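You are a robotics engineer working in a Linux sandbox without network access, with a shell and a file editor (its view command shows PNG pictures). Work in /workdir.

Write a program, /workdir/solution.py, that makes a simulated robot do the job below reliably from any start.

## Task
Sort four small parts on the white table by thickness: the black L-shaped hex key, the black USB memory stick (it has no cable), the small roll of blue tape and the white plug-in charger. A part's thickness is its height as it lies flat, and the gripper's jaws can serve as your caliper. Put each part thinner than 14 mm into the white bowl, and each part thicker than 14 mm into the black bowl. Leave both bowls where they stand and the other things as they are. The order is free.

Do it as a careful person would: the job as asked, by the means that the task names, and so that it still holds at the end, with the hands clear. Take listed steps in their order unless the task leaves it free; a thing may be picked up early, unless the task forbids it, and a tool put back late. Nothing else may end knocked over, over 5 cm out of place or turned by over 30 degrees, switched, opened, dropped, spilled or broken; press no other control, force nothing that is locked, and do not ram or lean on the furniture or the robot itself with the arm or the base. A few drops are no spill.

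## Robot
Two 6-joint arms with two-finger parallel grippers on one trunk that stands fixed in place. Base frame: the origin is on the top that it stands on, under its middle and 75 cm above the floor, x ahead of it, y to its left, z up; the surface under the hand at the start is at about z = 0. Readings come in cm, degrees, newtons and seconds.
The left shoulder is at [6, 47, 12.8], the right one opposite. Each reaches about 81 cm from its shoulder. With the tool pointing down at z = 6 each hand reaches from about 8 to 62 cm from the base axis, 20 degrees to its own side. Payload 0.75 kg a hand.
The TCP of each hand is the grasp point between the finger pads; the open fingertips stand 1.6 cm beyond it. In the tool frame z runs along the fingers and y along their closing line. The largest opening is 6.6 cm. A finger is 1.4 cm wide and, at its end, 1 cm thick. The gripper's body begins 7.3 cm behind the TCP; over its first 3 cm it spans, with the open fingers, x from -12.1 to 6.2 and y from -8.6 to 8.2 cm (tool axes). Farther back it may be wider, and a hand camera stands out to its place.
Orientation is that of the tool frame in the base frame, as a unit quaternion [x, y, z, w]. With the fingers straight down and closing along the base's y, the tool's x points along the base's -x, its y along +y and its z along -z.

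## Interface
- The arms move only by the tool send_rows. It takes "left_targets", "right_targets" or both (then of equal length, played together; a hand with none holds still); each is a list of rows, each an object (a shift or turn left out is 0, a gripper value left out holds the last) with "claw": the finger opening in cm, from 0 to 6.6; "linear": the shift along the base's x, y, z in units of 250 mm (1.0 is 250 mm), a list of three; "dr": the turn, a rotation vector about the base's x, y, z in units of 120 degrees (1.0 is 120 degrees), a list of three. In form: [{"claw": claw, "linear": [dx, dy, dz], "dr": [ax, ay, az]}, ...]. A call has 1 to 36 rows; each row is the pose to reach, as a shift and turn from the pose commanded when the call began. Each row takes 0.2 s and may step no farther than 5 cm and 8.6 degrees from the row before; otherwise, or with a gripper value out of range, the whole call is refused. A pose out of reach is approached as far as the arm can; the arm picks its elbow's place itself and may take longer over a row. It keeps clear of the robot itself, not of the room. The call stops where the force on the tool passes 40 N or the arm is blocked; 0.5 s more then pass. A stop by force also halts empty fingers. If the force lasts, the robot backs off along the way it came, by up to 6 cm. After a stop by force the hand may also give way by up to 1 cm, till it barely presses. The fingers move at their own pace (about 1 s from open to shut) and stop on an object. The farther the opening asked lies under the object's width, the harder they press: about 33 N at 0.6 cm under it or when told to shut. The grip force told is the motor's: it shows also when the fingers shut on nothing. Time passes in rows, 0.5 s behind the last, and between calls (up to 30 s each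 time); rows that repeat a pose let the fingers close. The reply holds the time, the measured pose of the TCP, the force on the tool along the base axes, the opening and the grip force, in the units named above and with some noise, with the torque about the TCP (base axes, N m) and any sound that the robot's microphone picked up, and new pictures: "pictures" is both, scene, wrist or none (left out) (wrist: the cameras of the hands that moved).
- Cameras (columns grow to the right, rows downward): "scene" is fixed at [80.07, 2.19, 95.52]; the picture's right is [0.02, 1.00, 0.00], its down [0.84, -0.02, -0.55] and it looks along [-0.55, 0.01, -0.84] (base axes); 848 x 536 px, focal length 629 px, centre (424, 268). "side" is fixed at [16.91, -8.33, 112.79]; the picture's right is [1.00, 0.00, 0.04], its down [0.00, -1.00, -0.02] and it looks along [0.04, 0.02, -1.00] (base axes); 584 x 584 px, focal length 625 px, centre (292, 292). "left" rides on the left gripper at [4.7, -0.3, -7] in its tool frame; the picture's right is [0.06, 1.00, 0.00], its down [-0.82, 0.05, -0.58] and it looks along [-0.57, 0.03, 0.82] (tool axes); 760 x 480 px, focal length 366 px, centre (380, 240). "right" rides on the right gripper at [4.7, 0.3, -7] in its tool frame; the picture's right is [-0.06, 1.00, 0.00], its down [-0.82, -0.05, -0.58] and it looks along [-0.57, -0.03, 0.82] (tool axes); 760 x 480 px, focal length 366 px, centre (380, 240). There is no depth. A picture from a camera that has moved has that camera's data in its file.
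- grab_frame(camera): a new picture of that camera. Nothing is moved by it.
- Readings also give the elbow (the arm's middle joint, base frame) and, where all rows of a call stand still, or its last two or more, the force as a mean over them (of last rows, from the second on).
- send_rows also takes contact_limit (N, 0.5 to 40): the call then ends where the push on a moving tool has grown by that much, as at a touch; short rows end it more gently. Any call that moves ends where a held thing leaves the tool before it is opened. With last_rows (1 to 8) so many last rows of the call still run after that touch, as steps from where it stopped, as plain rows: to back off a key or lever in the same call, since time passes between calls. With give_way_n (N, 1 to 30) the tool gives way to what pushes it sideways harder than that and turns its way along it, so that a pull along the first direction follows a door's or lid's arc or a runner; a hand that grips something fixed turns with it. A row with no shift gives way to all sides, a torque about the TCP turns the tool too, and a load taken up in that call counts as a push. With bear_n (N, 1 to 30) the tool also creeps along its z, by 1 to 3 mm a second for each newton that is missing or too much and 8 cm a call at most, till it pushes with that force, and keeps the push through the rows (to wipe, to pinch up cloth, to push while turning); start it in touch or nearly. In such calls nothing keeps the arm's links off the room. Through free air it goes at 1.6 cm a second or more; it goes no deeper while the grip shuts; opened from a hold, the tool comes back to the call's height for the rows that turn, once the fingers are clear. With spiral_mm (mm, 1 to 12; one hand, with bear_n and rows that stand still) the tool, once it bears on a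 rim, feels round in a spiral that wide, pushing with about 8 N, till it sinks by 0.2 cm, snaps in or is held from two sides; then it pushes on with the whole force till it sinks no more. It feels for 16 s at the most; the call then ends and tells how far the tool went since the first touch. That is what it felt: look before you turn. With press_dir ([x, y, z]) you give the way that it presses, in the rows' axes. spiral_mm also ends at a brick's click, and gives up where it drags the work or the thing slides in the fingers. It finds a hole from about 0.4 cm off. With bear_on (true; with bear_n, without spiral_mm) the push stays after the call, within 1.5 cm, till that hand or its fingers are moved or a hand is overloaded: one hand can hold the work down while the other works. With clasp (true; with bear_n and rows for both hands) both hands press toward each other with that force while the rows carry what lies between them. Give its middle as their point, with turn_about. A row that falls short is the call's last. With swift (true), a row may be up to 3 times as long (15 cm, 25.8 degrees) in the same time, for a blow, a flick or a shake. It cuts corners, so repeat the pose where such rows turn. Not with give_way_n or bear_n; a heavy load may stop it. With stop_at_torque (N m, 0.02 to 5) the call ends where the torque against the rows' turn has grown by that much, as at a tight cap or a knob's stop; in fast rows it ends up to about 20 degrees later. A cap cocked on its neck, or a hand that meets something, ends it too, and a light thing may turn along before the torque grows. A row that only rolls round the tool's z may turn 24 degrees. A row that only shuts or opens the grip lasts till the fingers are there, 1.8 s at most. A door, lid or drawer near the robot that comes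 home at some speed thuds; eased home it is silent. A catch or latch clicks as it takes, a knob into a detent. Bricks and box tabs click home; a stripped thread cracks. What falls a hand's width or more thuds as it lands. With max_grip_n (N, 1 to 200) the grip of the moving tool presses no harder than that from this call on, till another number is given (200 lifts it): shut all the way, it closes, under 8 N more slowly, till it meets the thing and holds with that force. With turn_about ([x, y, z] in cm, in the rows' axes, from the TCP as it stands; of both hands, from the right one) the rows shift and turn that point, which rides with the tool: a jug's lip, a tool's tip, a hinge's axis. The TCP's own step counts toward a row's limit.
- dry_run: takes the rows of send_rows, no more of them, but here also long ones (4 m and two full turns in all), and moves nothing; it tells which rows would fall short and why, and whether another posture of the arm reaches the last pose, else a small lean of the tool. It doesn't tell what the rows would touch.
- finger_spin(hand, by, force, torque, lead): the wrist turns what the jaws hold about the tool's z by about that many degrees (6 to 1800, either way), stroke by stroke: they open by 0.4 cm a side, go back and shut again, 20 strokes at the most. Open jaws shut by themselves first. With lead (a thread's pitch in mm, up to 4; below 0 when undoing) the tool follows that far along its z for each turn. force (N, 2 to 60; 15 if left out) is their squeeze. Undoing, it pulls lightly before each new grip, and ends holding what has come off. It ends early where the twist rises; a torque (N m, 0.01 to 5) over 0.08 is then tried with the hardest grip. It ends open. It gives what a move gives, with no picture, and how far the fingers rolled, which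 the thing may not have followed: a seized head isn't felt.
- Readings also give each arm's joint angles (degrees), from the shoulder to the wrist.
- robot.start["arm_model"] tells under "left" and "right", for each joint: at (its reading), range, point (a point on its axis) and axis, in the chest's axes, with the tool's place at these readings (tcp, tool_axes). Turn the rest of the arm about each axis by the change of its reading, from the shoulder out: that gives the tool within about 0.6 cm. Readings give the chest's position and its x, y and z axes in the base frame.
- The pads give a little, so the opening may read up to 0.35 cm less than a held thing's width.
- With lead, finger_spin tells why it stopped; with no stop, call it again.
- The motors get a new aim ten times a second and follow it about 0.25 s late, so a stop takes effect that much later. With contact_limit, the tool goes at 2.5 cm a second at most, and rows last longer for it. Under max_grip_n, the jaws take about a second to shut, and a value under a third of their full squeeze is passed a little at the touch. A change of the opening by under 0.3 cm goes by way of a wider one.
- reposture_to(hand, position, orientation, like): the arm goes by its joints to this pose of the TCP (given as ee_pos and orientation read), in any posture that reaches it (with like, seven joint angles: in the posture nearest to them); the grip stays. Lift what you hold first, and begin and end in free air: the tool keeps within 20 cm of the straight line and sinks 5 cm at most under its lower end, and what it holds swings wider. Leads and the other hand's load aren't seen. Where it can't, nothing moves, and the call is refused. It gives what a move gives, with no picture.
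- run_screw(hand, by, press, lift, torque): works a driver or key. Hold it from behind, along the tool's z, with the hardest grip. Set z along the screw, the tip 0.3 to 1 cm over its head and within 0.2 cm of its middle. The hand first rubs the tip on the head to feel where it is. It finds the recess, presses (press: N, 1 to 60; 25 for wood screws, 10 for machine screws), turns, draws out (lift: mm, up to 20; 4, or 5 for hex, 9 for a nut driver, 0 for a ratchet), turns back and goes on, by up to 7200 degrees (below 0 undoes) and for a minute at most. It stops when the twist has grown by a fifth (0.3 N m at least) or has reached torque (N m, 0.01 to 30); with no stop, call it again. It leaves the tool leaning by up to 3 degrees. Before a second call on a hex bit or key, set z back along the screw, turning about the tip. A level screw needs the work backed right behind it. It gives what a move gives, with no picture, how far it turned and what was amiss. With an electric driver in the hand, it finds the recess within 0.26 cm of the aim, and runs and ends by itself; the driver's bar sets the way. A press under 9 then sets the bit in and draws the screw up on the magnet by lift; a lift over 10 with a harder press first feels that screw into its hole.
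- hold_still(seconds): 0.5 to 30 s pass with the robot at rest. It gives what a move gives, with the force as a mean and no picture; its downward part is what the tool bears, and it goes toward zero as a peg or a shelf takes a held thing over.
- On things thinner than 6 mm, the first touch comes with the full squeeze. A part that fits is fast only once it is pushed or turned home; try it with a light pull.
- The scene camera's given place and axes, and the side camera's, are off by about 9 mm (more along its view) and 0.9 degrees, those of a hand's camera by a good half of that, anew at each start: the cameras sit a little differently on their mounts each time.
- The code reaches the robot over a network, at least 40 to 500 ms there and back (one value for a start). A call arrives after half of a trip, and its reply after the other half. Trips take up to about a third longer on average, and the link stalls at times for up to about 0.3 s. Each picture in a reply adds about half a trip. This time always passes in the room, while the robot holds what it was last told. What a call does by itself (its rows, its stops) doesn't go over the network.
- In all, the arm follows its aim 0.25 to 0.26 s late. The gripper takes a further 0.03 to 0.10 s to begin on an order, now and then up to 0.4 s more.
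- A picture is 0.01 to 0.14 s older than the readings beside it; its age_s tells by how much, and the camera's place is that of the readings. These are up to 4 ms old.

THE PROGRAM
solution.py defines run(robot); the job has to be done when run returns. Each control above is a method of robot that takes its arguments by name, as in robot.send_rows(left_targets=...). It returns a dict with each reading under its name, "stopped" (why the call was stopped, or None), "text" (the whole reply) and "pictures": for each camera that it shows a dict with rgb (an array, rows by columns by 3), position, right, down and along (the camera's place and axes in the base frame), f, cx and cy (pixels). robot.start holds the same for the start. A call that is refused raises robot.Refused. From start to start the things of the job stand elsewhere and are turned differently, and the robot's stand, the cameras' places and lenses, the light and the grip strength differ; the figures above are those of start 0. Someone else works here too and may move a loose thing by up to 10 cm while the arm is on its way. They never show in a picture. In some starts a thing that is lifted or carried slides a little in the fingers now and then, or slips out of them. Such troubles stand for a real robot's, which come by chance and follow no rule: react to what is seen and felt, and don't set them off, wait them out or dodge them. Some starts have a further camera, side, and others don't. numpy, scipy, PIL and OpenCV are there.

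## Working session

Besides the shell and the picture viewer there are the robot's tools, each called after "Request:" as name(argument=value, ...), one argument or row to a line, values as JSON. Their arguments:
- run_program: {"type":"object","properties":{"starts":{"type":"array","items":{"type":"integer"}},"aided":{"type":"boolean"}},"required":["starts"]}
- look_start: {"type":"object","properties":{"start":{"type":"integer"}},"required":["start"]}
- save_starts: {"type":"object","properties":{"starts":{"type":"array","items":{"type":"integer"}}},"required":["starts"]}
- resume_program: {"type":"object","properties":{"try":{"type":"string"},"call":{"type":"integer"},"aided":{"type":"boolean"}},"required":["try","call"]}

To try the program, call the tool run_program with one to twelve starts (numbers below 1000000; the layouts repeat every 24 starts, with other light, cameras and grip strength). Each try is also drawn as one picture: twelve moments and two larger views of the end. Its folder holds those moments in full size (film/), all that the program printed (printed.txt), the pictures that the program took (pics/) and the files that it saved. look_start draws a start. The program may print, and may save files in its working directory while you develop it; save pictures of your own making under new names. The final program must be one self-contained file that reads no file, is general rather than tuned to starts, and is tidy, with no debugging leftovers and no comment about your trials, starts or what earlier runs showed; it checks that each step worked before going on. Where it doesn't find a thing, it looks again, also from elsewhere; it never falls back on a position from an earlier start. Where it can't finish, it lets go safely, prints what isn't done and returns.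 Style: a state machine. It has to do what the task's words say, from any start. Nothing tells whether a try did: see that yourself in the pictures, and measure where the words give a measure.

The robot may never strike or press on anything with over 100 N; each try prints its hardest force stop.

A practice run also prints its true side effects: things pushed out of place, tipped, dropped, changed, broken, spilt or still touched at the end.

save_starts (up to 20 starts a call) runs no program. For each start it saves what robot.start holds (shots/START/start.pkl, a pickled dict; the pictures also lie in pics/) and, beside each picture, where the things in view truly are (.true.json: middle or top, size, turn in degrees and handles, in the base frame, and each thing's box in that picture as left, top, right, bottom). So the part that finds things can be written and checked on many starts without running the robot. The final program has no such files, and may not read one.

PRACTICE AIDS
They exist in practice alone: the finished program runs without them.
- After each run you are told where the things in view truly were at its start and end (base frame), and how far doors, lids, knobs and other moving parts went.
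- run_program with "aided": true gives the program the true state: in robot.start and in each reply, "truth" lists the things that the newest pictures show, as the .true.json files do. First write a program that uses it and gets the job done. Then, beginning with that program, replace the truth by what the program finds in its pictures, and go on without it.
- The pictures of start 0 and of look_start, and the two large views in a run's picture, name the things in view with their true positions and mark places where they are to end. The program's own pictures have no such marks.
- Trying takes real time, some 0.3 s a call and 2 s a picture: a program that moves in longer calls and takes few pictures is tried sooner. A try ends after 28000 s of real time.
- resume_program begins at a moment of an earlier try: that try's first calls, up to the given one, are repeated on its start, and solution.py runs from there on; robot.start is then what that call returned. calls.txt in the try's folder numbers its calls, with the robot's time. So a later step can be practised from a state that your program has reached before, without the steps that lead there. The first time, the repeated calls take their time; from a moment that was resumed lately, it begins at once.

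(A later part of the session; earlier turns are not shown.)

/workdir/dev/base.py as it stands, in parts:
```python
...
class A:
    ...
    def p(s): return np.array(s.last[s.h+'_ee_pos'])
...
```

Request:
run_program(
  starts=[0],
  aided=true,
)

```text
start 0: the program ran to its end; ended at 59 s after 49 calls; force stops 2, the hardest at 45 N; side effects: none; picture: runs/003_start0/film.png
truly, at the start (base frame, cm): usb stick middle [12.7, -24.9, 0.5], turned -52.0 degrees; cereal bowl middle [32.3, -24.8, 3.4], turned -9.0 degrees; usb charger middle [22.4, -5.9, 1.2], turned -150.0 degrees; takeout bowl middle [46.2, -4.1, 3.5], turned 100.0 degrees; insulating tape middle [5.9, -12.7, 1.0], turned -40.0 degrees; hex key middle [17.6, -36.8, 0.3], turned -45.0 degrees; potato middle [29.9, 45.9, 2.6], turned 70.0 degrees; wide usb plug middle [24.6, 58.8, 0.3], turned -140.0 degrees; raisin bagel middle [41.0, 34.3, 1.9]; marker pen middle [25.7, -48.0, 0.9], turned 0.0 degrees; onion middle [46.7, -30.0, 3.9], turned 10.0 degrees; chilli middle [40.9, 22.8, 0.9], turned 0.0 degrees; cross screwdriver middle [31.0, 76.0, 1.5], turned 8.0 degrees; dinner plate middle [53.7, -50.0, 1.3], turned 0.0 degrees; long usb cable middle [53.8, 67.0, 0.2]
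truly, at the end (base frame, cm): usb stick middle [12.7, -24.9, 0.5], turned -52.0 degrees; cereal bowl middle [32.3, -24.8, 3.4], turned -9.0 degrees; usb charger middle [22.4, -5.9, 1.2], turned -150.0 degrees; takeout bowl middle [46.2, -4.1, 3.5], turned 100.0 degrees; insulating tape middle [13.4, -14.1, 0.9], turned -37.0 degrees; hex key middle [17.6, -36.8, 0.3], turned -45.0 degrees; potato middle [29.9, 45.9, 2.6], turned 70.0 degrees; wide usb plug middle [24.6, 58.8, 0.3], turned -140.0 degrees; raisin bagel middle [41.0, 34.3, 1.9]; onion middle [46.7, -30.0, 3.9], turned 10.0 degrees; marker pen middle [25.7, -48.0, 0.9], turned 0.0 degrees; chilli middle [40.9, 22.8, 0.9], turned 0.0 degrees; cross screwdriver middle [31.0, 76.0, 1.5], turned 8.0 degrees; long usb cable middle [53.8, 67.0, 0.2]; banana middle [44.5, 14.2, 1.6]
h as was asked; the commanded pose now lies on the row's line, as far along as the tool got
time_s: 47.7
left_ee_pos: [29.98, 46.95, 32.58]
left_orientation: [0.0, 1.0, 0.001, -0.005]
left_force: [-0.6, 0.9, 0.5]
left_wrist_torque: [-0.02, 0.01, -0.01]
left_finger_gap: 6.6
left_grasp_force: 0.1
left_joint angles: [0.2, -19.3, 0.0, 90.9, -0.1, 109.0, 0.0]
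left_elbow: [1.43, 46.93, 43.21]
right_ee_pos: [15.18, -14.47, 7.38]
right_orientation: [0.0, 1.0, 0.013, 0.004]
right_force: [1.6, 3.6, -0.7]
right_wrist_torque: [0.36, -0.03, -0.02]
right_finger_gap: 0.07
right_grasp_force: 0.0
right_joint angles: [74.3, 2.7, 0.0, 117.6, 0.0, 58.1, 74.2]
right_elbow: [7.85, -39.9, 42.56]
right joints allow a turn about the tool's z of: [100.0, -250.0]
chest position: [-0.0, -0.02, 12.82]
chest axes: [[1.0, 0.0, 0.0], [0.0, 1.0, 0.0], [0.0, 0.0, 1.0]]
stops so far: 2, the hardest at 45 N
stopped in row 4 (right hand): the force on the tool changed by as much as was asked; the commanded pose now lies on the row's line, as far along as the tool got
st d [0 0 0] t 49.0 [15.18, -14.5, 7.37] [ 1.5 -0.5 -0. ] F [0.2, 2.3, -0.9] gap 0.07 0.0 None
up d [0 0 3] t 50.3 [15.02, -14.84, 9.49] [-0.1  0.   0.1] F [1.1, 0.5, -8.6] gap 0.07 0.1 None
cl10 d [ 0  0 -6] t 54.5 [15.16, -14.42, 4.92] [ 2.1 -0.6  0.1] F [1.0, 1.7, 6.5] gap 0.07 0.2 None
time_s: 54.5
left_ee_pos: [29.98, 46.95, 32.57]
left_orientation: [0.0, 1.0, 0.0, -0.005]
left_force: [-0.9, 0.0, 0.0]
left_mean force: [-0.17, 0.09, -0.11]
left_wrist_torque: [0.0, 0.0, 0.02]
left_finger_gap: 6.6
left_grasp_force: 0.0
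left_joint angles: [0.2, -19.3, 0.0, 90.9, -0.1, 109.0, 0.0]
left_elbow: [1.43, 46.93, 43.21]
right_ee_pos: [15.16, -14.42, 4.92]
right_orientation: [-0.001, 1.0, 0.018, 0.005]
right_force: [1.0, 1.7, 6.5]
right_mean force: [1.57, 2.47, 6.42]
right_wrist_torque: [-0.34, 0.11, 0.02]
right_finger_gap: 0.07
right_grasp_force: 0.2
right_joint angles: [74.3, 5.1, 0.0, 120.1, 0.0, 52.7, 74.2]
right_elbow: [8.5, -38.68, 42.2]
right joints allow a turn about the tool's z of: [100.0, -250.0]
chest position: [-0.0, -0.02, 12.82]
chest axes: [[1.0, 0.0, 0.0], [0.0, 1.0, 0.0], [0.0, 0.0, 1.0]]
stops so far: 2, the hardest at 45 N
st d [0 0 0] t 55.8 [15.15, -14.45, 4.89] [ 1.9 -0.6  0.1] F [1.3, 2.3, 5.8] gap 0.07 0.0 None
up d [0 0 3] t 57.1 [14.92, -15.0, 6.47] [-0.1  0.   0.1] F [0.5, -1.3, -9.8] gap 0.07 0.0 None
end d [ 0.08  0.   13.53] t 59.1 [15.13, -14.31, 19.85] [0.  0.1 0.1] F [-0.6, -0.7, -9.3] gap 6.59 0.1 None
```

```bash
cd /workdir; ls -R runs/003_start0; cut -c1-900 runs/003_start0/printed.txt | grep -v -E '^(left_|chest|right_)' | head -90; head -5 runs/003_start0/calls.txt
```

```text
runs/003_start0:
calls.txt
film
film.png
log.pkl
pics
printed.txt
solution.py

runs/003_start0/film:
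00_0s.png
01_5s.png
02_12s.png
03_17s.png
04_24s.png
05_29s.png
06_30s.png
07_36s.png
08_41s.png
09_46s.png
10_55s.png
11_59s.png

runs/003_start0/pics:
000_left.json
000_left.png
000_right.json
000_right.png
000_scene.json
000_scene.png
000_side.json
000_side.png
012_right.json
012_right.png
015_right.json
015_right.png
017_right.json
017_right.png
035_right.json
035_right.png
035_scene.json
035_scene.png
['Refused', 'start']
(10, -2, 2) 0 {'stopped': None, 'text': 'every row is in reach', 'every row is in reach': '', 'truth': [{'name': 'usb stick', 'centre': [12.7, -24.9, 0.5], 'size': [5.8, 1.8, 0.9], 'yaw': -52.0, 'tilt': 0, 'foot_top_z': [0.0, 0.9]}, {'name': 'cereal bowl', 'centre': [32.3, -24.8, 3.4], 'size': [15.0, 14.8, 6.8], 'yaw': -9.0, 'tilt': 0, 'foot_top_z': [0.0, 6.8]}, {'name': 'usb charger', 'centre': [22.4, -5.9, 1.2], 'size': [6.0, 3.6, 2.4], 'yaw': -150.0, 'tilt': 0, 'foot_top_z': [0.0, 2.4]}, {'name': 'takeout bowl', 'centre': [46.2, -4.1, 3.5], 'size': [17.1, 17.1, 7.0], 'yaw': 100.0, 'tilt': 0, 'foot_top_z': [0.0, 7.0]}, {'name': 'insulating tape', 'centre': [5.9, -12.7, 1.0], 'size': [6.2, 6.2, 1.9], 'yaw': -40.0, 'tilt': 0, 'foot_top_z': [0.0, 1.9]}, {'name': 'hex key', 'centre': [17.6, -36.8, 0.3], 'size': [9.5, 3.6, 0.5], 'yaw': -45.0, 'tilt': 0, 'foot_top_z': [0.0, 0.5], 'handles': 
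(10, -2, 2) 90 {'stopped': None, 'text': "right hand would fall short: row 1 (row 1: the arm would meet the robot's body; short by 1.1 cm and 2.0 degrees; no clear posture reaches the last pose from here; it does with the tool turned by [-11.0, 11.0, 0.0] degrees about the base axes)", 'right hand would fall short': "row 1 (row 1: the arm would meet the robot's body; short by 1.1 cm and 2.0 degrees; no clear posture reaches the last pose from here; it does with the tool turned by [-11.0, 11.0, 0.0] degrees about the base axes)", 'truth': [{'name': 'usb stick', 'centre': [12.7, -24.9, 0.5], 'size': [5.8, 1.8, 0.9], 'yaw': -52.0, 'tilt': 0, 'foot_top_z': [0.0, 0.9]}, {'name': 'cereal bowl', 'centre': [32.3, -24.8, 3.4], 'size': [15.0, 14.8, 6.8], 'yaw': -9.0, 'tilt': 0, 'foot_top_z': [0.0, 6.8]}, {'name': 'usb charger', 'centre': [22.4, -5.9, 1.2], 'size': [6.0, 3.6, 2.4], 'yaw': -150.0, '
(10, -2, 2) 180 {'stopped': None, 'text': "right hand would fall short: row 1 (row 1: the arm would meet the robot's body; short by 4.0 cm and 14.0 degrees; no clear posture reaches the last pose from here; it does with the tool turned by [15.0, 0.0, 0.0] degrees about the base axes)", 'right hand would fall short': "row 1 (row 1: the arm would meet the robot's body; short by 4.0 cm and 14.0 degrees; no clear posture reaches the last pose from here; it does with the tool turned by [15.0, 0.0, 0.0] degrees about the base axes)", 'truth': [{'name': 'usb stick', 'centre': [12.7, -24.9, 0.5], 'size': [5.8, 1.8, 0.9], 'yaw': -52.0, 'tilt': 0, 'foot_top_z': [0.0, 0.9]}, {'name': 'cereal bowl', 'centre': [32.3, -24.8, 3.4], 'size': [15.0, 14.8, 6.8], 'yaw': -9.0, 'tilt': 0, 'foot_top_z': [0.0, 6.8]}, {'name': 'usb charger', 'centre': [22.4, -5.9, 1.2], 'size': [6.0, 3.6, 2.4], 'yaw': -150.0, 't
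(10, -2, 2) -90 {'stopped': None, 'text': "right hand would fall short: row 1 (row 1: the arm would meet the robot's body; short by 1.2 cm and 2.0 degrees; no clear posture reaches the last pose from here; it does with the tool turned by [0.0, 15.0, 0.0] degrees about the base axes)", 'right hand would fall short': "row 1 (row 1: the arm would meet the robot's body; short by 1.2 cm and 2.0 degrees; no clear posture reaches the last pose from here; it does with the tool turned by [0.0, 15.0, 0.0] degrees about the base axes)", 'truth': [{'name': 'usb stick', 'centre': [12.7, -24.9, 0.5], 'size': [5.8, 1.8, 0.9], 'yaw': -52.0, 'tilt': 0, 'foot_top_z': [0.0, 0.9]}, {'name': 'cereal bowl', 'centre': [32.3, -24.8, 3.4], 'size': [15.0, 14.8, 6.8], 'yaw': -9.0, 'tilt': 0, 'foot_top_z': [0.0, 6.8]}, {'name': 'usb charger', 'centre': [22.4, -5.9, 1.2], 'size': [6.0, 3.6, 2.4], 'yaw': -150.0, 'til
(13, 22, 2) 0 {'stopped': None, 'text': 'right hand would fall short: row 1 (row 1: the arm is stretched; short by 12.8 cm and 0.0 degrees; no clear posture reaches the last pose from here)', 'right hand would fall short': 'row 1 (row 1: the arm is stretched; short by 12.8 cm and 0.0 degrees; no clear posture reaches the last pose from here)', 'truth': [{'name': 'usb stick', 'centre': [12.7, -24.9, 0.5], 'size': [5.8, 1.8, 0.9], 'yaw': -52.0, 'tilt': 0, 'foot_top_z': [0.0, 0.9]}, {'name': 'cereal bowl', 'centre': [32.3, -24.8, 3.4], 'size': [15.0, 14.8, 6.8], 'yaw': -9.0, 'tilt': 0, 'foot_top_z': [0.0, 6.8]}, {'name': 'usb charger', 'centre': [22.4, -5.9, 1.2], 'size': [6.0, 3.6, 2.4], 'yaw': -150.0, 'tilt': 0, 'foot_top_z': [0.0, 2.4]}, {'name': 'takeout bowl', 'centre': [46.2, -4.1, 3.5], 'size': [17.1, 17.1, 7.0], 'yaw': 100.0, 'tilt': 0, 'foot_top_z': [0.0, 7.0]}, {'name': 'insulatin
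(13, 22, 2) 70 {'stopped': None, 'text': 'right hand would fall short: row 1 (row 1: the arm is stretched; short by 12.7 cm and 12.0 degrees; no clear posture reaches the last pose from here)', 'right hand would fall short': 'row 1 (row 1: the arm is stretched; short by 12.7 cm and 12.0 degrees; no clear posture reaches the last pose from here)', 'truth': [{'name': 'usb stick', 'centre': [12.7, -24.9, 0.5], 'size': [5.8, 1.8, 0.9], 'yaw': -52.0, 'tilt': 0, 'foot_top_z': [0.0, 0.9]}, {'name': 'cereal bowl', 'centre': [32.3, -24.8, 3.4], 'size': [15.0, 14.8, 6.8], 'yaw': -9.0, 'tilt': 0, 'foot_top_z': [0.0, 6.8]}, {'name': 'usb charger', 'centre': [22.4, -5.9, 1.2], 'size': [6.0, 3.6, 2.4], 'yaw': -150.0, 'tilt': 0, 'foot_top_z': [0.0, 2.4]}, {'name': 'takeout bowl', 'centre': [46.2, -4.1, 3.5], 'size': [17.1, 17.1, 7.0], 'yaw': 100.0, 'tilt': 0, 'foot_top_z': [0.0, 7.0]}, {'name': 'insula
(6, -29, 2) 0 {'stopped': None, 'text': 'every row is in reach', 'every row is in reach': '', 'truth': [{'name': 'usb stick', 'centre': [12.7, -24.9, 0.5], 'size': [5.8, 1.8, 0.9], 'yaw': -52.0, 'tilt': 0, 'foot_top_z': [0.0, 0.9]}, {'name': 'cereal bowl', 'centre': [32.3, -24.8, 3.4], 'size': [15.0, 14.8, 6.8], 'yaw': -9.0, 'tilt': 0, 'foot_top_z': [0.0, 6.8]}, {'name': 'usb charger', 'centre': [22.4, -5.9, 1.2], 'size': [6.0, 3.6, 2.4], 'yaw': -150.0, 'tilt': 0, 'foot_top_z': [0.0, 2.4]}, {'name': 'takeout bowl', 'centre': [46.2, -4.1, 3.5], 'size': [17.1, 17.1, 7.0], 'yaw': 100.0, 'tilt': 0, 'foot_top_z': [0.0, 7.0]}, {'name': 'insulating tape', 'centre': [5.9, -12.7, 1.0], 'size': [6.2, 6.2, 1.9], 'yaw': -40.0, 'tilt': 0, 'foot_top_z': [0.0, 1.9]}, {'name': 'hex key', 'centre': [17.6, -36.8, 0.3], 'size': [9.5, 3.6, 0.5], 'yaw': -45.0, 'tilt': 0, 'foot_top_z': [0.0, 0.5], 'handles':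 
(6, -29, 2) 90 {'stopped': None, 'text': 'every row is in reach', 'every row is in reach': '', 'truth': [{'name': 'usb stick', 'centre': [12.7, -24.9, 0.5], 'size': [5.8, 1.8, 0.9], 'yaw': -52.0, 'tilt': 0, 'foot_top_z': [0.0, 0.9]}, {'name': 'cereal bowl', 'centre': [32.3, -24.8, 3.4], 'size': [15.0, 14.8, 6.8], 'yaw': -9.0, 'tilt': 0, 'foot_top_z': [0.0, 6.8]}, {'name': 'usb charger', 'centre': [22.4, -5.9, 1.2], 'size': [6.0, 3.6, 2.4], 'yaw': -150.0, 'tilt': 0, 'foot_top_z': [0.0, 2.4]}, {'name': 'takeout bowl', 'centre': [46.2, -4.1, 3.5], 'size': [17.1, 17.1, 7.0], 'yaw': 100.0, 'tilt': 0, 'foot_top_z': [0.0, 7.0]}, {'name': 'insulating tape', 'centre': [5.9, -12.7, 1.0], 'size': [6.2, 6.2, 1.9], 'yaw': -40.0, 'tilt': 0, 'foot_top_z': [0.0, 1.9]}, {'name': 'hex key', 'centre': [17.6, -36.8, 0.3], 'size': [9.5, 3.6, 0.5], 'yaw': -45.0, 'tilt': 0, 'foot_top_z': [0.0, 0.5], 'handles':
(12, -35, 2) 0 {'stopped': None, 'text': "right hand would fall short: row 1 (row 1: the arm would meet the robot's body; short by 8.8 cm and 0.0 degrees; no clear posture reaches the last pose from here)", 'right hand would fall short': "row 1 (row 1: the arm would meet the robot's body; short by 8.8 cm and 0.0 degrees; no clear posture reaches the last pose from here)", 'truth': [{'name': 'usb stick', 'centre': [12.7, -24.9, 0.5], 'size': [5.8, 1.8, 0.9], 'yaw': -52.0, 'tilt': 0, 'foot_top_z': [0.0, 0.9]}, {'name': 'cereal bowl', 'centre': [32.3, -24.8, 3.4], 'size': [15.0, 14.8, 6.8], 'yaw': -9.0, 'tilt': 0, 'foot_top_z': [0.0, 6.8]}, {'name': 'usb charger', 'centre': [22.4, -5.9, 1.2], 'size': [6.0, 3.6, 2.4], 'yaw': -150.0, 'tilt': 0, 'foot_top_z': [0.0, 2.4]}, {'name': 'takeout bowl', 'centre': [46.2, -4.1, 3.5], 'size': [17.1, 17.1, 7.0], 'yaw': 100.0, 'tilt': 0, 'foot_top_z': [0.
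(12, -35, 2) 90 {'stopped': None, 'text': "right hand would fall short: row 1 (row 1: the arm would meet the robot's body; short by 2.6 cm and 6.0 degrees; no clear posture reaches the last pose from here; it does with the tool turned by [-30.0, 0.0, 0.0] degrees about the base axes)", 'right hand would fall short': "row 1 (row 1: the arm would meet the robot's body; short by 2.6 cm and 6.0 degrees; no clear posture reaches the last pose from here; it does with the tool turned by [-30.0, 0.0, 0.0] degrees about the base axes)", 'truth': [{'name': 'usb stick', 'centre': [12.7, -24.9, 0.5], 'size': [5.8, 1.8, 0.9], 'yaw': -52.0, 'tilt': 0, 'foot_top_z': [0.0, 0.9]}, {'name': 'cereal bowl', 'centre': [32.3, -24.8, 3.4], 'size': [15.0, 14.8, 6.8], 'yaw': -9.0, 'tilt': 0, 'foot_top_z': [0.0, 6.8]}, {'name': 'usb charger', 'centre': [22.4, -5.9, 1.2], 'size': [6.0, 3.6, 2.4], 'yaw': -150.0, 't
(54, 10, 8) 50 {'stopped': None, 'text': 'right hand would fall short: row 1 (row 1: the arm is stretched; short by 21.9 cm and 17.0 degrees; no clear posture reaches the last pose from here)', 'right hand would fall short': 'row 1 (row 1: the arm is stretched; short by 21.9 cm and 17.0 degrees; no clear posture reaches the last pose from here)', 'truth': [{'name': 'usb stick', 'centre': [12.7, -24.9, 0.5], 'size': [5.8, 1.8, 0.9], 'yaw': -52.0, 'tilt': 0, 'foot_top_z': [0.0, 0.9]}, {'name': 'cereal bowl', 'centre': [32.3, -24.8, 3.4], 'size': [15.0, 14.8, 6.8], 'yaw': -9.0, 'tilt': 0, 'foot_top_z': [0.0, 6.8]}, {'name': 'usb charger', 'centre': [22.4, -5.9, 1.2], 'size': [6.0, 3.6, 2.4], 'yaw': -150.0, 'tilt': 0, 'foot_top_z': [0.0, 2.4]}, {'name': 'takeout bowl', 'centre': [46.2, -4.1, 3.5], 'size': [17.1, 17.1, 7.0], 'yaw': 100.0, 'tilt': 0, 'foot_top_z': [0.0, 7.0]}, {'name': 'insula
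hi d [ -5.99  24.11 -13.46] t 5.2 [21.73, -15.25, 21.47] [-0.9 -0.1  0.1] F [-4.7, -13.3, -5.4] gap 6.58 0.0 None
time_s: 5.2
right joints allow a turn about the tool's z of: [110.0, -230.0]
dict_keys(['stopped', 'text', 'time_s', 'left_ee_pos', 'left_orientation', 'left_force', 'left_mean force', 'left_wrist_torque', 'left_finger_gap', 'left_grasp_force', 'left_joint angles', 'left_elbow', 'right_ee_pos', 'right_orientation', 'right_force', 'right_mean force', 'right_wrist_torque', 'right_finger_gap', 'right_grasp_force', 'right_joint angles', 'right_elbow', "right joints allow a turn about the tool's z of", 'chest position', 'chest axes', 'truth', 'pictures'])
hi2 d [0.27 0.25 0.53] t 6.6 [21.96, -14.84, 22.1] [ 0.5 -0.3  0.1] F [-7.4, -12.3, -7.9] gap 6.58 0.1 None
mid d [-6.96 -0.16 -7.1 ] t 8.4 [15.49, -14.94, 14.7] [-0.9  0.3 -0.1] F [6.0, 14.1, 3.6] gap 6.58 0.1 None
mid2 d [-0.49 -0.06  0.3 ] t 9.8 [14.84, -14.96, 15.04] [-0.2  0.2 -0. ] F [4.4, 13.9, 3.1] gap 6.58 0.0 None
low d [ 0.16 -0.04 -7.04] t 11.4 [14.69, -15.06, 8.93] [ 1.8 -0.5 -0.1] F [0.8, 3.1, 6.8] gap 0.0 25.4 None
low2 d [ 0.31  0.06 -4.93] t 13.0 [15.08, -15.06, 4.02] [ 0.  -0.2 -0.2] F [-0.1, 2.3, 5.8] gap 0.0 25.8 None
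dn d [ 0.   0.  -0.4] t 14.3 [15.1, -15.02, 3.66] [ 0.1 -0.2 -0.2] F [0.2, 3.0, 6.4] gap 0.0 25.6 None
dn d [ 0.   0.  -0.4] t 15.7 [15.12, -15.03, 3.37] [ 0.1 -0.2 -0.2] F [0.9, 1.1, 10.1] gap 0.0 25.8 None
dn d [ 0.   0.  -0.4] t 17.0 [15.17, -14.88, 3.34] [ 0.5 -0.3 -0.1] F [-1.2, 0.8, 20.4] gap 0.0 26.2 None
dn d [ 0.   0.  -0.4] t 18.4 [15.22, -14.76, 3.34] [ 0.9 -0.6 -0.2] F [-1.0, -0.7, 30.1] gap 0.0 25.2 None
dn d [ 0.   0.  -0.4] t 19.7 [15.25, -14.6, 3.34] [ 1.5 -0.7 -0.1] F [-0.9, -1.5, 37.7] gap 0.0 25.8 None
dn d [ 0.   0.  -0.4] t 20.8 [15.28, -14.55, 3.37] [ 1.7 -0.7 -0. ] F [-1.7, -3.1, -1.2] gap 0.0 0.2 stopped in row 2 (right hand): the force on the tool passed its limit at 45 N (the readings are from after the stop); the commanded pose is now the measured one
dn d [ 0.   0.  -0.4] t 22.1 [15.29, -14.52, 3.36] [ 1.7 -0.7 -0.1] F [-1.0, -3.6, 7.0] gap 0.01 0.3 None
dn d [ 0.   0.  -0.4] t 23.4 [15.32, -14.34, 3.38] [ 2.2 -0.9 -0.1] F [0.0, -2.3, 18.6] gap 0.08 2.4 None
dn d [ 0.   0.  -0.4] t 24.8 [15.38, -14.15, 3.39] [ 2.8 -1.  -0.1] F [0.7, 0.0, 26.0] gap 0.1 2.8 None
dn d [ 0.   0.  -0.4] t 26.1 [15.43, -13.96, 3.39] [ 3.4 -1.1 -0.1] F [1.7, 1.8, 34.1] gap 0.1 3.8 None
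dn d [ 0.   0.  -0.4] t 27.3 [15.47, -13.82, 3.41] [ 4.  -1.1 -0. ] F [-0.8, -1.3, 5.1] gap 0.13 1.1 stopped in row 3 (right hand): the force on the tool passed its limit at 44 N (the readings are from after the stop); the commanded pose is now the measured one
dn d [ 0.   0.  -0.4] t 28.7 [15.48, -13.79, 3.42] [ 4.1 -1.1 -0. ] F [-1.2, -0.8, 8.1] gap 0.11 1.0 None
st d [0 0 0] t 30.0 [15.48, -13.78, 3.42] [ 4.1 -1.3 -0.2] F [0.0, -0.4, 8.0] gap 0.11 0.5 None
up d [0.  0.  0.4] t 31.6 [15.48, -13.78, 3.43] [ 4.1 -1.3 -0.2] F [-1.1, -3.8, 1.1] gap 0.08 0.1 None
up d [0.  0.  0.4] t 32.9 [15.48, -13.97, 3.46] [ 3.6 -1.1 -0.2] F [0.3, -1.6, -3.6] gap 0.07 0.0 None
up d [0.  0.  0.4] t 34.2 [15.4, -14.19, 3.47] [ 2.9 -1.  -0.3] F [0.4, -1.0, -8.3] gap 0.07 0.0 None
up d [0.  0.  0.4] t 35.6 [15.39, -14.19, 3.69] [ 2.5 -0.9 -0.2] F [-0.1, -2.8, -10.5] gap 0.07 0.1 None
up d [0.  0.  0.4] t 36.9 [15.36, -14.19, 4.03] [ 2.6 -0.9 -0.1] F [0.8, -1.7, -9.2] gap 0.07 0.1 None
up d [0.  0.  0.4] t 38.2 [15.36, -14.2, 4.5] [ 2.5 -0.9 -0.1] F [-0.6, -0.8, -9.5] gap 0.07 0.1 None
up d [0.  0.  0.4] t 39.5 [15.35, -14.17, 4.84] [ 2.6 -0.9 -0.3] F [-0.2, -1.9, -8.7] gap 0.07 0.1 None
up d [0.  0.  0.4] t 40.9 [15.37, -14.14, 5.2] [ 2.6 -0.9 -0.3] F [0.1, -0.8, -10.0] gap 0.07 0.1 None
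low2 d [-0.37 -0.86 -0.2 ] t 42.2 [15.1, -14.92, 5.25] [ 0.3 -0.1  0.1] F [1.7, 2.6, -7.6] gap 0.07 0.0 None
cl3 d [ 0  0 -6] t 43.5 [15.1, -14.72, 5.29] [ 0.8 -0.3  0.1] F [2.2, 1.6, -0.1] gap 0.07 0.1 stopped in row 3 (right hand): the force on the tool changed by as much as was asked; the commanded pose now lies on the row's line, as far along as the tool got
time_s: 43.5
right joints allow a turn about the tool's z of: [100.0, -250.0]
stops so far: 2, the hardest at 45 N
stopped in row 3 (right hand): the force on the tool changed by as much as was asked; the commanded pose now lies on the row's line, as far along as the tool got
st d [0 0 0] t 44.8 [15.15, -14.62, 5.27] [ 1.3 -0.3  0.1] F [2.5, 4.9, 2.8] gap 0.07 0.0 None
up d [0 0 3] t 46.1 [14.99, -15.02, 7.39] [-0.1  0.   0.1] F [1.0, -1.0, -9.9] gap 0.07 0.0 None
cl6 d [ 0  0 -6] t 47.7 [15.18, -14.47, 7.38] [ 1.5 -0.5 -0. ] F [1.6, 3.6, -0.7] gap 0.07 0.0 stopped in row 4 (right hand): the force on the tool changed by as much as was asked; the commanded pose now lies on the row's line, as far along as the tool got
time_s: 47.7
right joints allow a turn about the tool's z of: [100.0, -250.0]
stops so far: 2, the hardest at 45 N
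stopped in row 4 (right hand): the force on the tool changed by as much as was asked; the commanded pose now lies on the row's line, as far along as the tool got
st d [0 0 0] t 49.0 [15.18, -14.5, 7.37] [ 1.5 -0.5 -0. ] F [0.2, 2.3, -0.9] gap 0.07 0.0 None
up d [0 0 3] t 50.3 [15.02, -14.84, 9.49] [-0.1  0.   0.1] F [1.1, 0.5, -8.6] gap 0.07 0.1 None
cl10 d [ 0  0 -6] t 54.5 [15.16, -14.42, 4.92] [ 2.1 -0.6  0.1] F [1.0, 1.7, 6.5] gap 0.07 0.2 None
time_s: 54.5
right joints allow a turn about the tool's z of: [100.0, -250.0]
stops so far: 2, the hardest at 45 N
st d [0 0 0] t 55.8 [15.15, -14.45, 4.89] [ 1.9 -0.6  0.1] F [1.3, 2.3, 5.8] gap 0.07 0.0 None
up d [0 0 3] t 57.1 [14.92, -15.0, 6.47] [-0.1  0.   0.1] F [0.5, -1.3, -9.8] gap 0.07 0.0 None
end d [ 0.08  0.   13.53] t 59.1 [15.13, -14.31, 19.85] [0.  0.1 0.1] F [-0.6, -0.7, -9.3] gap 6.59 0.1 None
1 0.2 s dry_run
2 0.4 s dry_run
3 0.7 s dry_run
4 0.9 s dry_run
5 1.1 s dry_run
```

View /workdir/runs/003_start0/film.png

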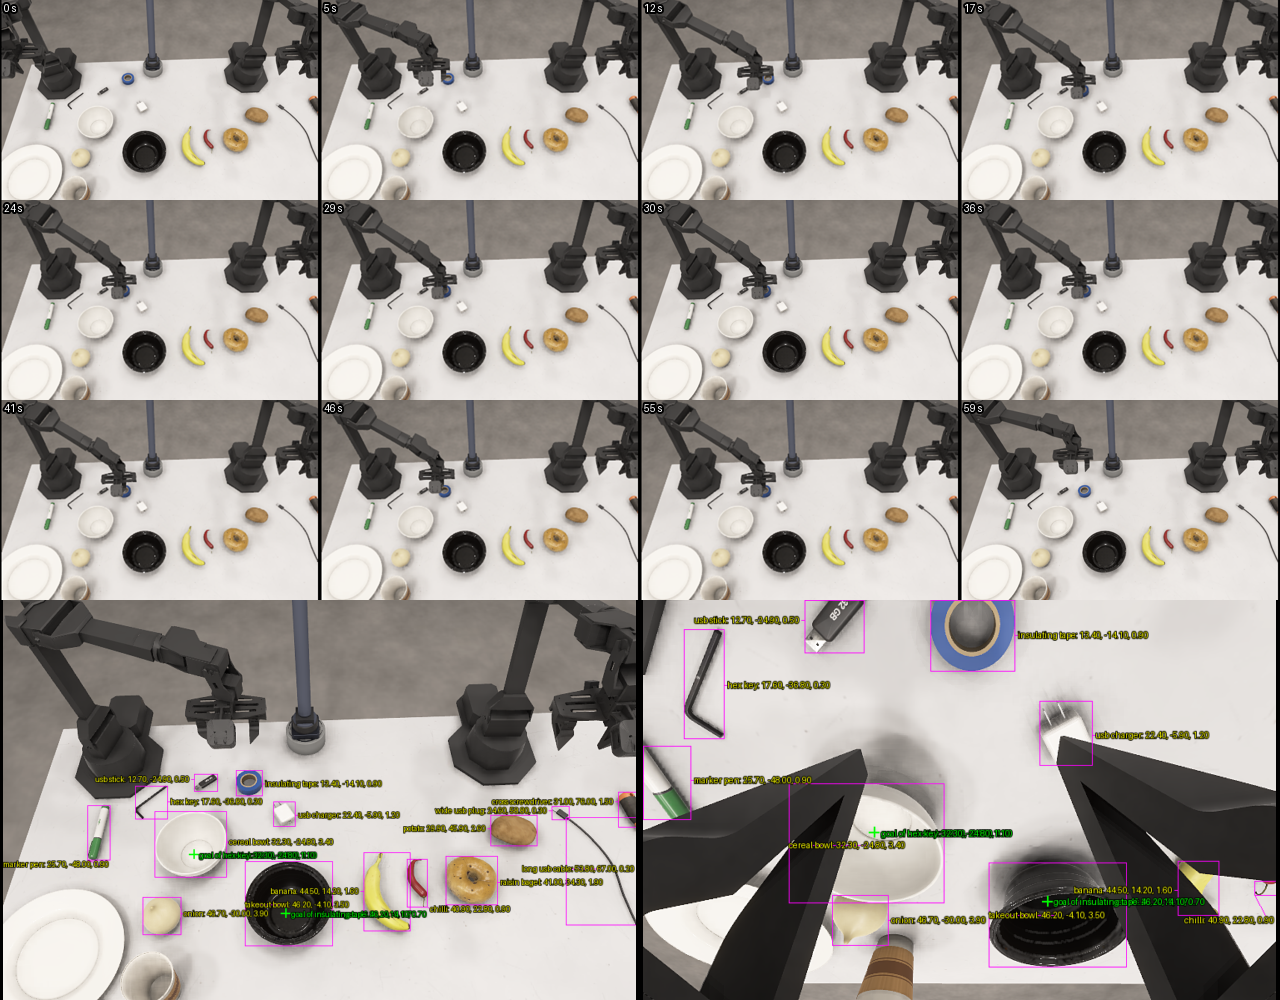

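```bash
cd /workdir; python3 -c "
import cv2,numpy as np
f=lambda n:cv2.imread('runs/003_start0/pics/%s_right.png'%n)
cv2.imwrite('dev/m0.jpg',np.vstack([np.hstack([f('012'),f('015')]),np.hstack([f('017'),f('035')])]),[1,92])
import pickle
L=pickle.load(open('runs/003_start0/log.pkl','rb'))
print(L[0][1]['truth'][:7])
"; ls -la runs/003_start0/
```

```text
[{'name': 'usb stick', 'centre': [12.7, -24.9, 0.5], 'size': [5.8, 1.8, 0.9], 'yaw': -52.0, 'tilt': 0, 'foot_top_z': [0.0, 0.9]}, {'name': 'cereal bowl', 'centre': [32.3, -24.8, 3.4], 'size': [15.0, 14.8, 6.8], 'yaw': -9.0, 'tilt': 0, 'foot_top_z': [0.0, 6.8]}, {'name': 'usb charger', 'centre': [22.4, -5.9, 1.2], 'size': [6.0, 3.6, 2.4], 'yaw': -150.0, 'tilt': 0, 'foot_top_z': [0.0, 2.4]}, {'name': 'takeout bowl', 'centre': [46.2, -4.1, 3.5], 'size': [17.1, 17.1, 7.0], 'yaw': 100.0, 'tilt': 0, 'foot_top_z': [0.0, 7.0]}, {'name': 'insulating tape', 'centre': [5.9, -12.7, 1.0], 'size': [6.2, 6.2, 1.9], 'yaw': -40.0, 'tilt': 0, 'foot_top_z': [0.0, 1.9]}, {'name': 'hex key', 'centre': [17.6, -36.8, 0.3], 'size': [9.5, 3.6, 0.5], 'yaw': -45.0, 'tilt': 0, 'foot_top_z': [0.0, 0.5], 'handles': [[15.9, -37.2, 0.3]]}, {'name': 'potato', 'centre': [29.9, 45.9, 2.6], 'size': [9.5, 6.4, 5.2], 'yaw': 70.0, 'tilt': 0, 'foot_top_z': [0.0, 5.2]}]
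total 7092
drwxr-xr-x 4 agent agent    4096 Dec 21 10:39 .
drwxr-xr-x 3 agent agent    4096 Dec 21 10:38 ..
-rw-r--r-- 1 agent agent     934 Jan  1  1970 calls.txt
drwxr-xr-x 2 agent agent    4096 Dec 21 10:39 film
-rw-r--r-- 1 agent agent 1280177 Jan  1  1970 film.png
-rw-r--r-- 1 agent agent 5915996 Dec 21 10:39 log.pkl
drwxr-xr-x 2 agent agent    4096 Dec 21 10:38 pics
-rw-r--r-- 1 agent agent   35416 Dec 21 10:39 printed.txt
-rw-r--r-- 1 agent agent    2714 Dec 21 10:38 solution.py
```

View /workdir/dev/m0.jpg

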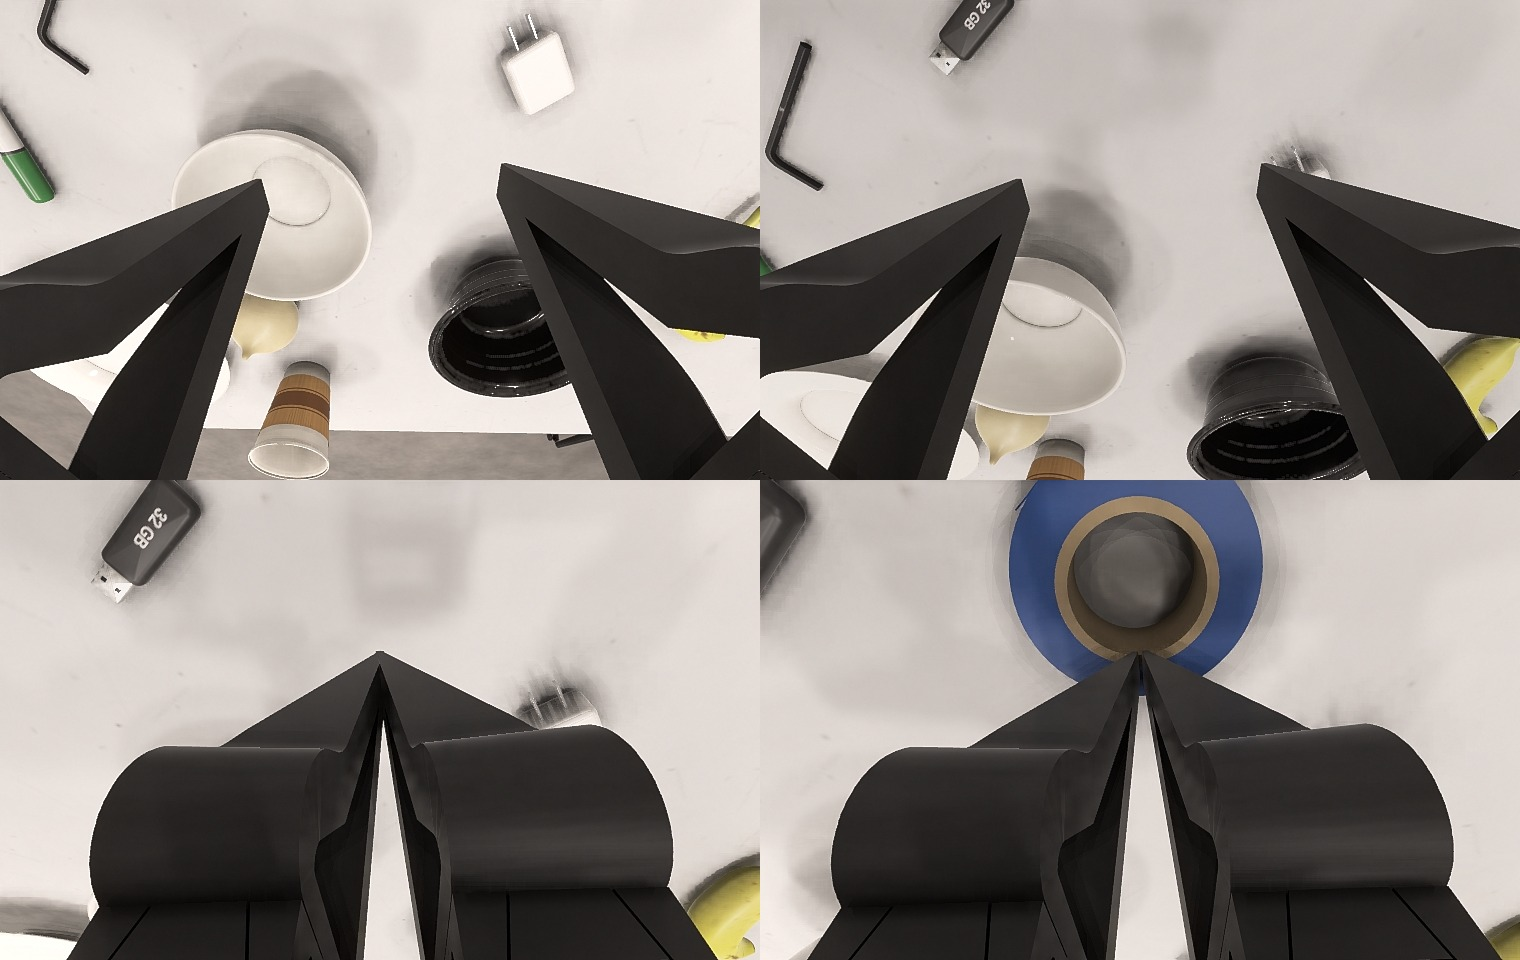

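```bash
cd /workdir; cat > dev/ov.py <<'E'
import numpy as np,cv2,pickle,json
def proj(p,P):
    d=np.asarray(P,float)-np.array(p['position']); z=d@np.array(p['along'])
    return np.stack([p['cx']+p['f']*(d@np.array(p['right']))/z,p['cy']+p['f']*(d@np.array(p['down']))/z],-1)
def draw(p,truth):
    im=p['rgb'][:,:,::-1].copy()
    for t in truth:
        if 'size' not in t: continue
        c=np.array(t['centre']); sx,sy,sz=t['size']; a=np.radians(t['yaw'])
        if 'bowl' in t['name'] or 'tape' in t['name'] or 'plate' in t['name']:
            u=np.linspace(0,2*np.pi,60); Q=np.c_[sx/2*np.cos(u),sy/2*np.sin(u)]
        else: Q=np.array([[1,1],[1,-1],[-1,-1],[-1,1]])*[sx/2,sy/2]
        Q=Q@np.array([[np.cos(a),np.sin(a)],[-np.sin(a),np.cos(a)]])+c[:2]
        P=np.c_[Q,np.full(len(Q),sz)]
        if ((P-p['position'])@np.array(p['along'])).min()<2: continue
        cv2.polylines(im,[np.round(proj(p,P)*16).astype(np.int32)],True,(0,0,255),1,cv2.LINE_AA,4)
    return im
if __name__=='__main__':
    L=pickle.load(open('runs/003_start0/log.pkl','rb'))
    ims=[draw(r['pictures']['right'],r['truth']) for t,r in L if 'right' in r['pictures']]
    cv2.imwrite('dev/m0.jpg',np.vstack([np.hstack(ims[:2]),np.hstack(ims[2:4])]),[1,90])
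E
python3 dev/ov.py
cat > dev/sat.py <<'E'
import pickle,numpy as np,cv2
out=[]
for s in range(40):
    st=pickle.load(open(f'shots/{s}/start.pkl','rb'))
    print(s,[ (c,int(np.percentile(st['pictures'][c]['rgb'].mean(2),85)),round(float((st['pictures'][c]['rgb'].min(2)>=252).mean()),2)) for c in ('scene','side','left','right')])
E
python3 dev/sat.py
```

```text
0 [('scene', 240, 0.02), ('side', 224, 0.0), ('left', 225, 0.0), ('right', 226, 0.0)]
1 [('scene', 228, 0.0), ('side', 209, 0.0), ('left', 235, 0.01), ('right', 205, 0.0)]
2 [('scene', 217, 0.0), ('side', 232, 0.01), ('left', 242, 0.0), ('right', 229, 0.0)]
3 [('scene', 238, 0.01), ('side', 242, 0.0), ('left', 221, 0.0), ('right', 247, 0.08)]
4 [('scene', 238, 0.02), ('side', 207, 0.0), ('left', 236, 0.0), ('right', 185, 0.0)]
5 [('scene', 237, 0.01), ('side', 225, 0.0), ('left', 255, 0.37), ('right', 215, 0.0)]
6 [('scene', 182, 0.0), ('side', 229, 0.0), ('left', 242, 0.02), ('right', 221, 0.0)]
7 [('scene', 225, 0.0), ('side', 224, 0.0), ('left', 249, 0.02), ('right', 210, 0.0)]
8 [('scene', 222, 0.0), ('side', 228, 0.01), ('left', 234, 0.0), ('right', 209, 0.0)]
9 [('scene', 230, 0.0), ('side', 231, 0.0), ('left', 234, 0.0), ('right', 217, 0.0)]
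10 [('scene', 240, 0.02), ('side', 254, 0.25), ('left', 187, 0.0), ('right', 222, 0.0)]
11 [('scene', 229, 0.0), ('side', 225, 0.0), ('left', 198, 0.0), ('right', 242, 0.02)]
12 [('scene', 237, 0.0), ('side', 239, 0.01), ('left', 219, 0.0), ('right', 225, 0.0)]
13 [('scene', 224, 0.0), ('side', 227, 0.0), ('left', 222, 0.0), ('right', 224, 0.0)]
14 [('scene', 255, 0.39), ('side', 190, 0.0), ('left', 244, 0.0), ('right', 194, 0.0)]
15 [('scene', 234, 0.0), ('side', 236, 0.03), ('left', 240, 0.0), ('right', 223, 0.0)]
16 [('scene', 235, 0.0), ('side', 230, 0.0), ('left', 227, 0.0), ('right', 244, 0.09)]
17 [('scene', 255, 0.27), ('side', 217, 0.0), ('left', 199, 0.0), ('right', 214, 0.0)]
18 [('scene', 249, 0.03), ('side', 230, 0.0), ('left', 252, 0.04), ('right', 237, 0.0)]
19 [('scene', 213, 0.0), ('side', 208, 0.0), ('left', 218, 0.0), ('right', 225, 0.0)]
20 [('scene', 222, 0.0), ('side', 214, 0.0), ('left', 208, 0.0), ('right', 224, 0.0)]
21 [('scene', 233, 0.0), ('side', 233, 0.0), ('left', 231, 0.0), ('right', 226, 0.0)]
22 [('scene', 220, 0.0), ('side', 237, 0.01), ('left', 247, 0.0), ('right', 212, 0.0)]
23 [('scene', 241, 0.01), ('side', 205, 0.0), ('left', 246, 0.0), ('right', 216, 0.0)]
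24 [('scene', 211, 0.0), ('side', 246, 0.03), ('left', 210, 0.0), ('right', 210, 0.0)]
25 [('scene', 224, 0.0), ('side', 233, 0.0), ('left', 226, 0.0), ('right', 212, 0.0)]
26 [('scene', 216, 0.0), ('side', 223, 0.0), ('left', 219, 0.0), ('right', 195, 0.0)]
27 [('scene', 221, 0.0), ('side', 233, 0.0), ('left', 227, 0.0), ('right', 225, 0.0)]
28 [('scene', 239, 0.0), ('side', 246, 0.01), ('left', 240, 0.04), ('right', 198, 0.0)]
29 [('scene', 254, 0.18), ('side', 234, 0.0), ('left', 237, 0.0), ('right', 248, 0.09)]
30 [('scene', 225, 0.0), ('side', 243, 0.01), ('left', 227, 0.0), ('right', 253, 0.14)]
31 [('scene', 207, 0.0), ('side', 211, 0.0), ('left', 226, 0.0), ('right', 228, 0.0)]
32 [('scene', 221, 0.0), ('side', 216, 0.0), ('left', 240, 0.0), ('right', 198, 0.0)]
33 [('scene', 212, 0.0), ('side', 244, 0.03), ('left', 245, 0.01), ('right', 253, 0.16)]
34 [('scene', 230, 0.0), ('side', 211, 0.0), ('left', 248, 0.04), ('right', 253, 0.15)]
35 [('scene', 217, 0.0), ('side', 222, 0.0), ('left', 238, 0.0), ('right', 232, 0.0)]
36 [('scene', 221, 0.0), ('side', 227, 0.0), ('left', 227, 0.0), ('right', 229, 0.0)]
37 [('scene', 251, 0.1), ('side', 244, 0.0), ('left', 243, 0.01), ('right', 226, 0.0)]
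38 [('scene', 220, 0.0), ('side', 234, 0.0), ('left', 216, 0.0), ('right', 184, 0.0)]
39 [('scene', 215, 0.0), ('side', 238, 0.0), ('left', 214, 0.0), ('right', 244, 0.01)]
```

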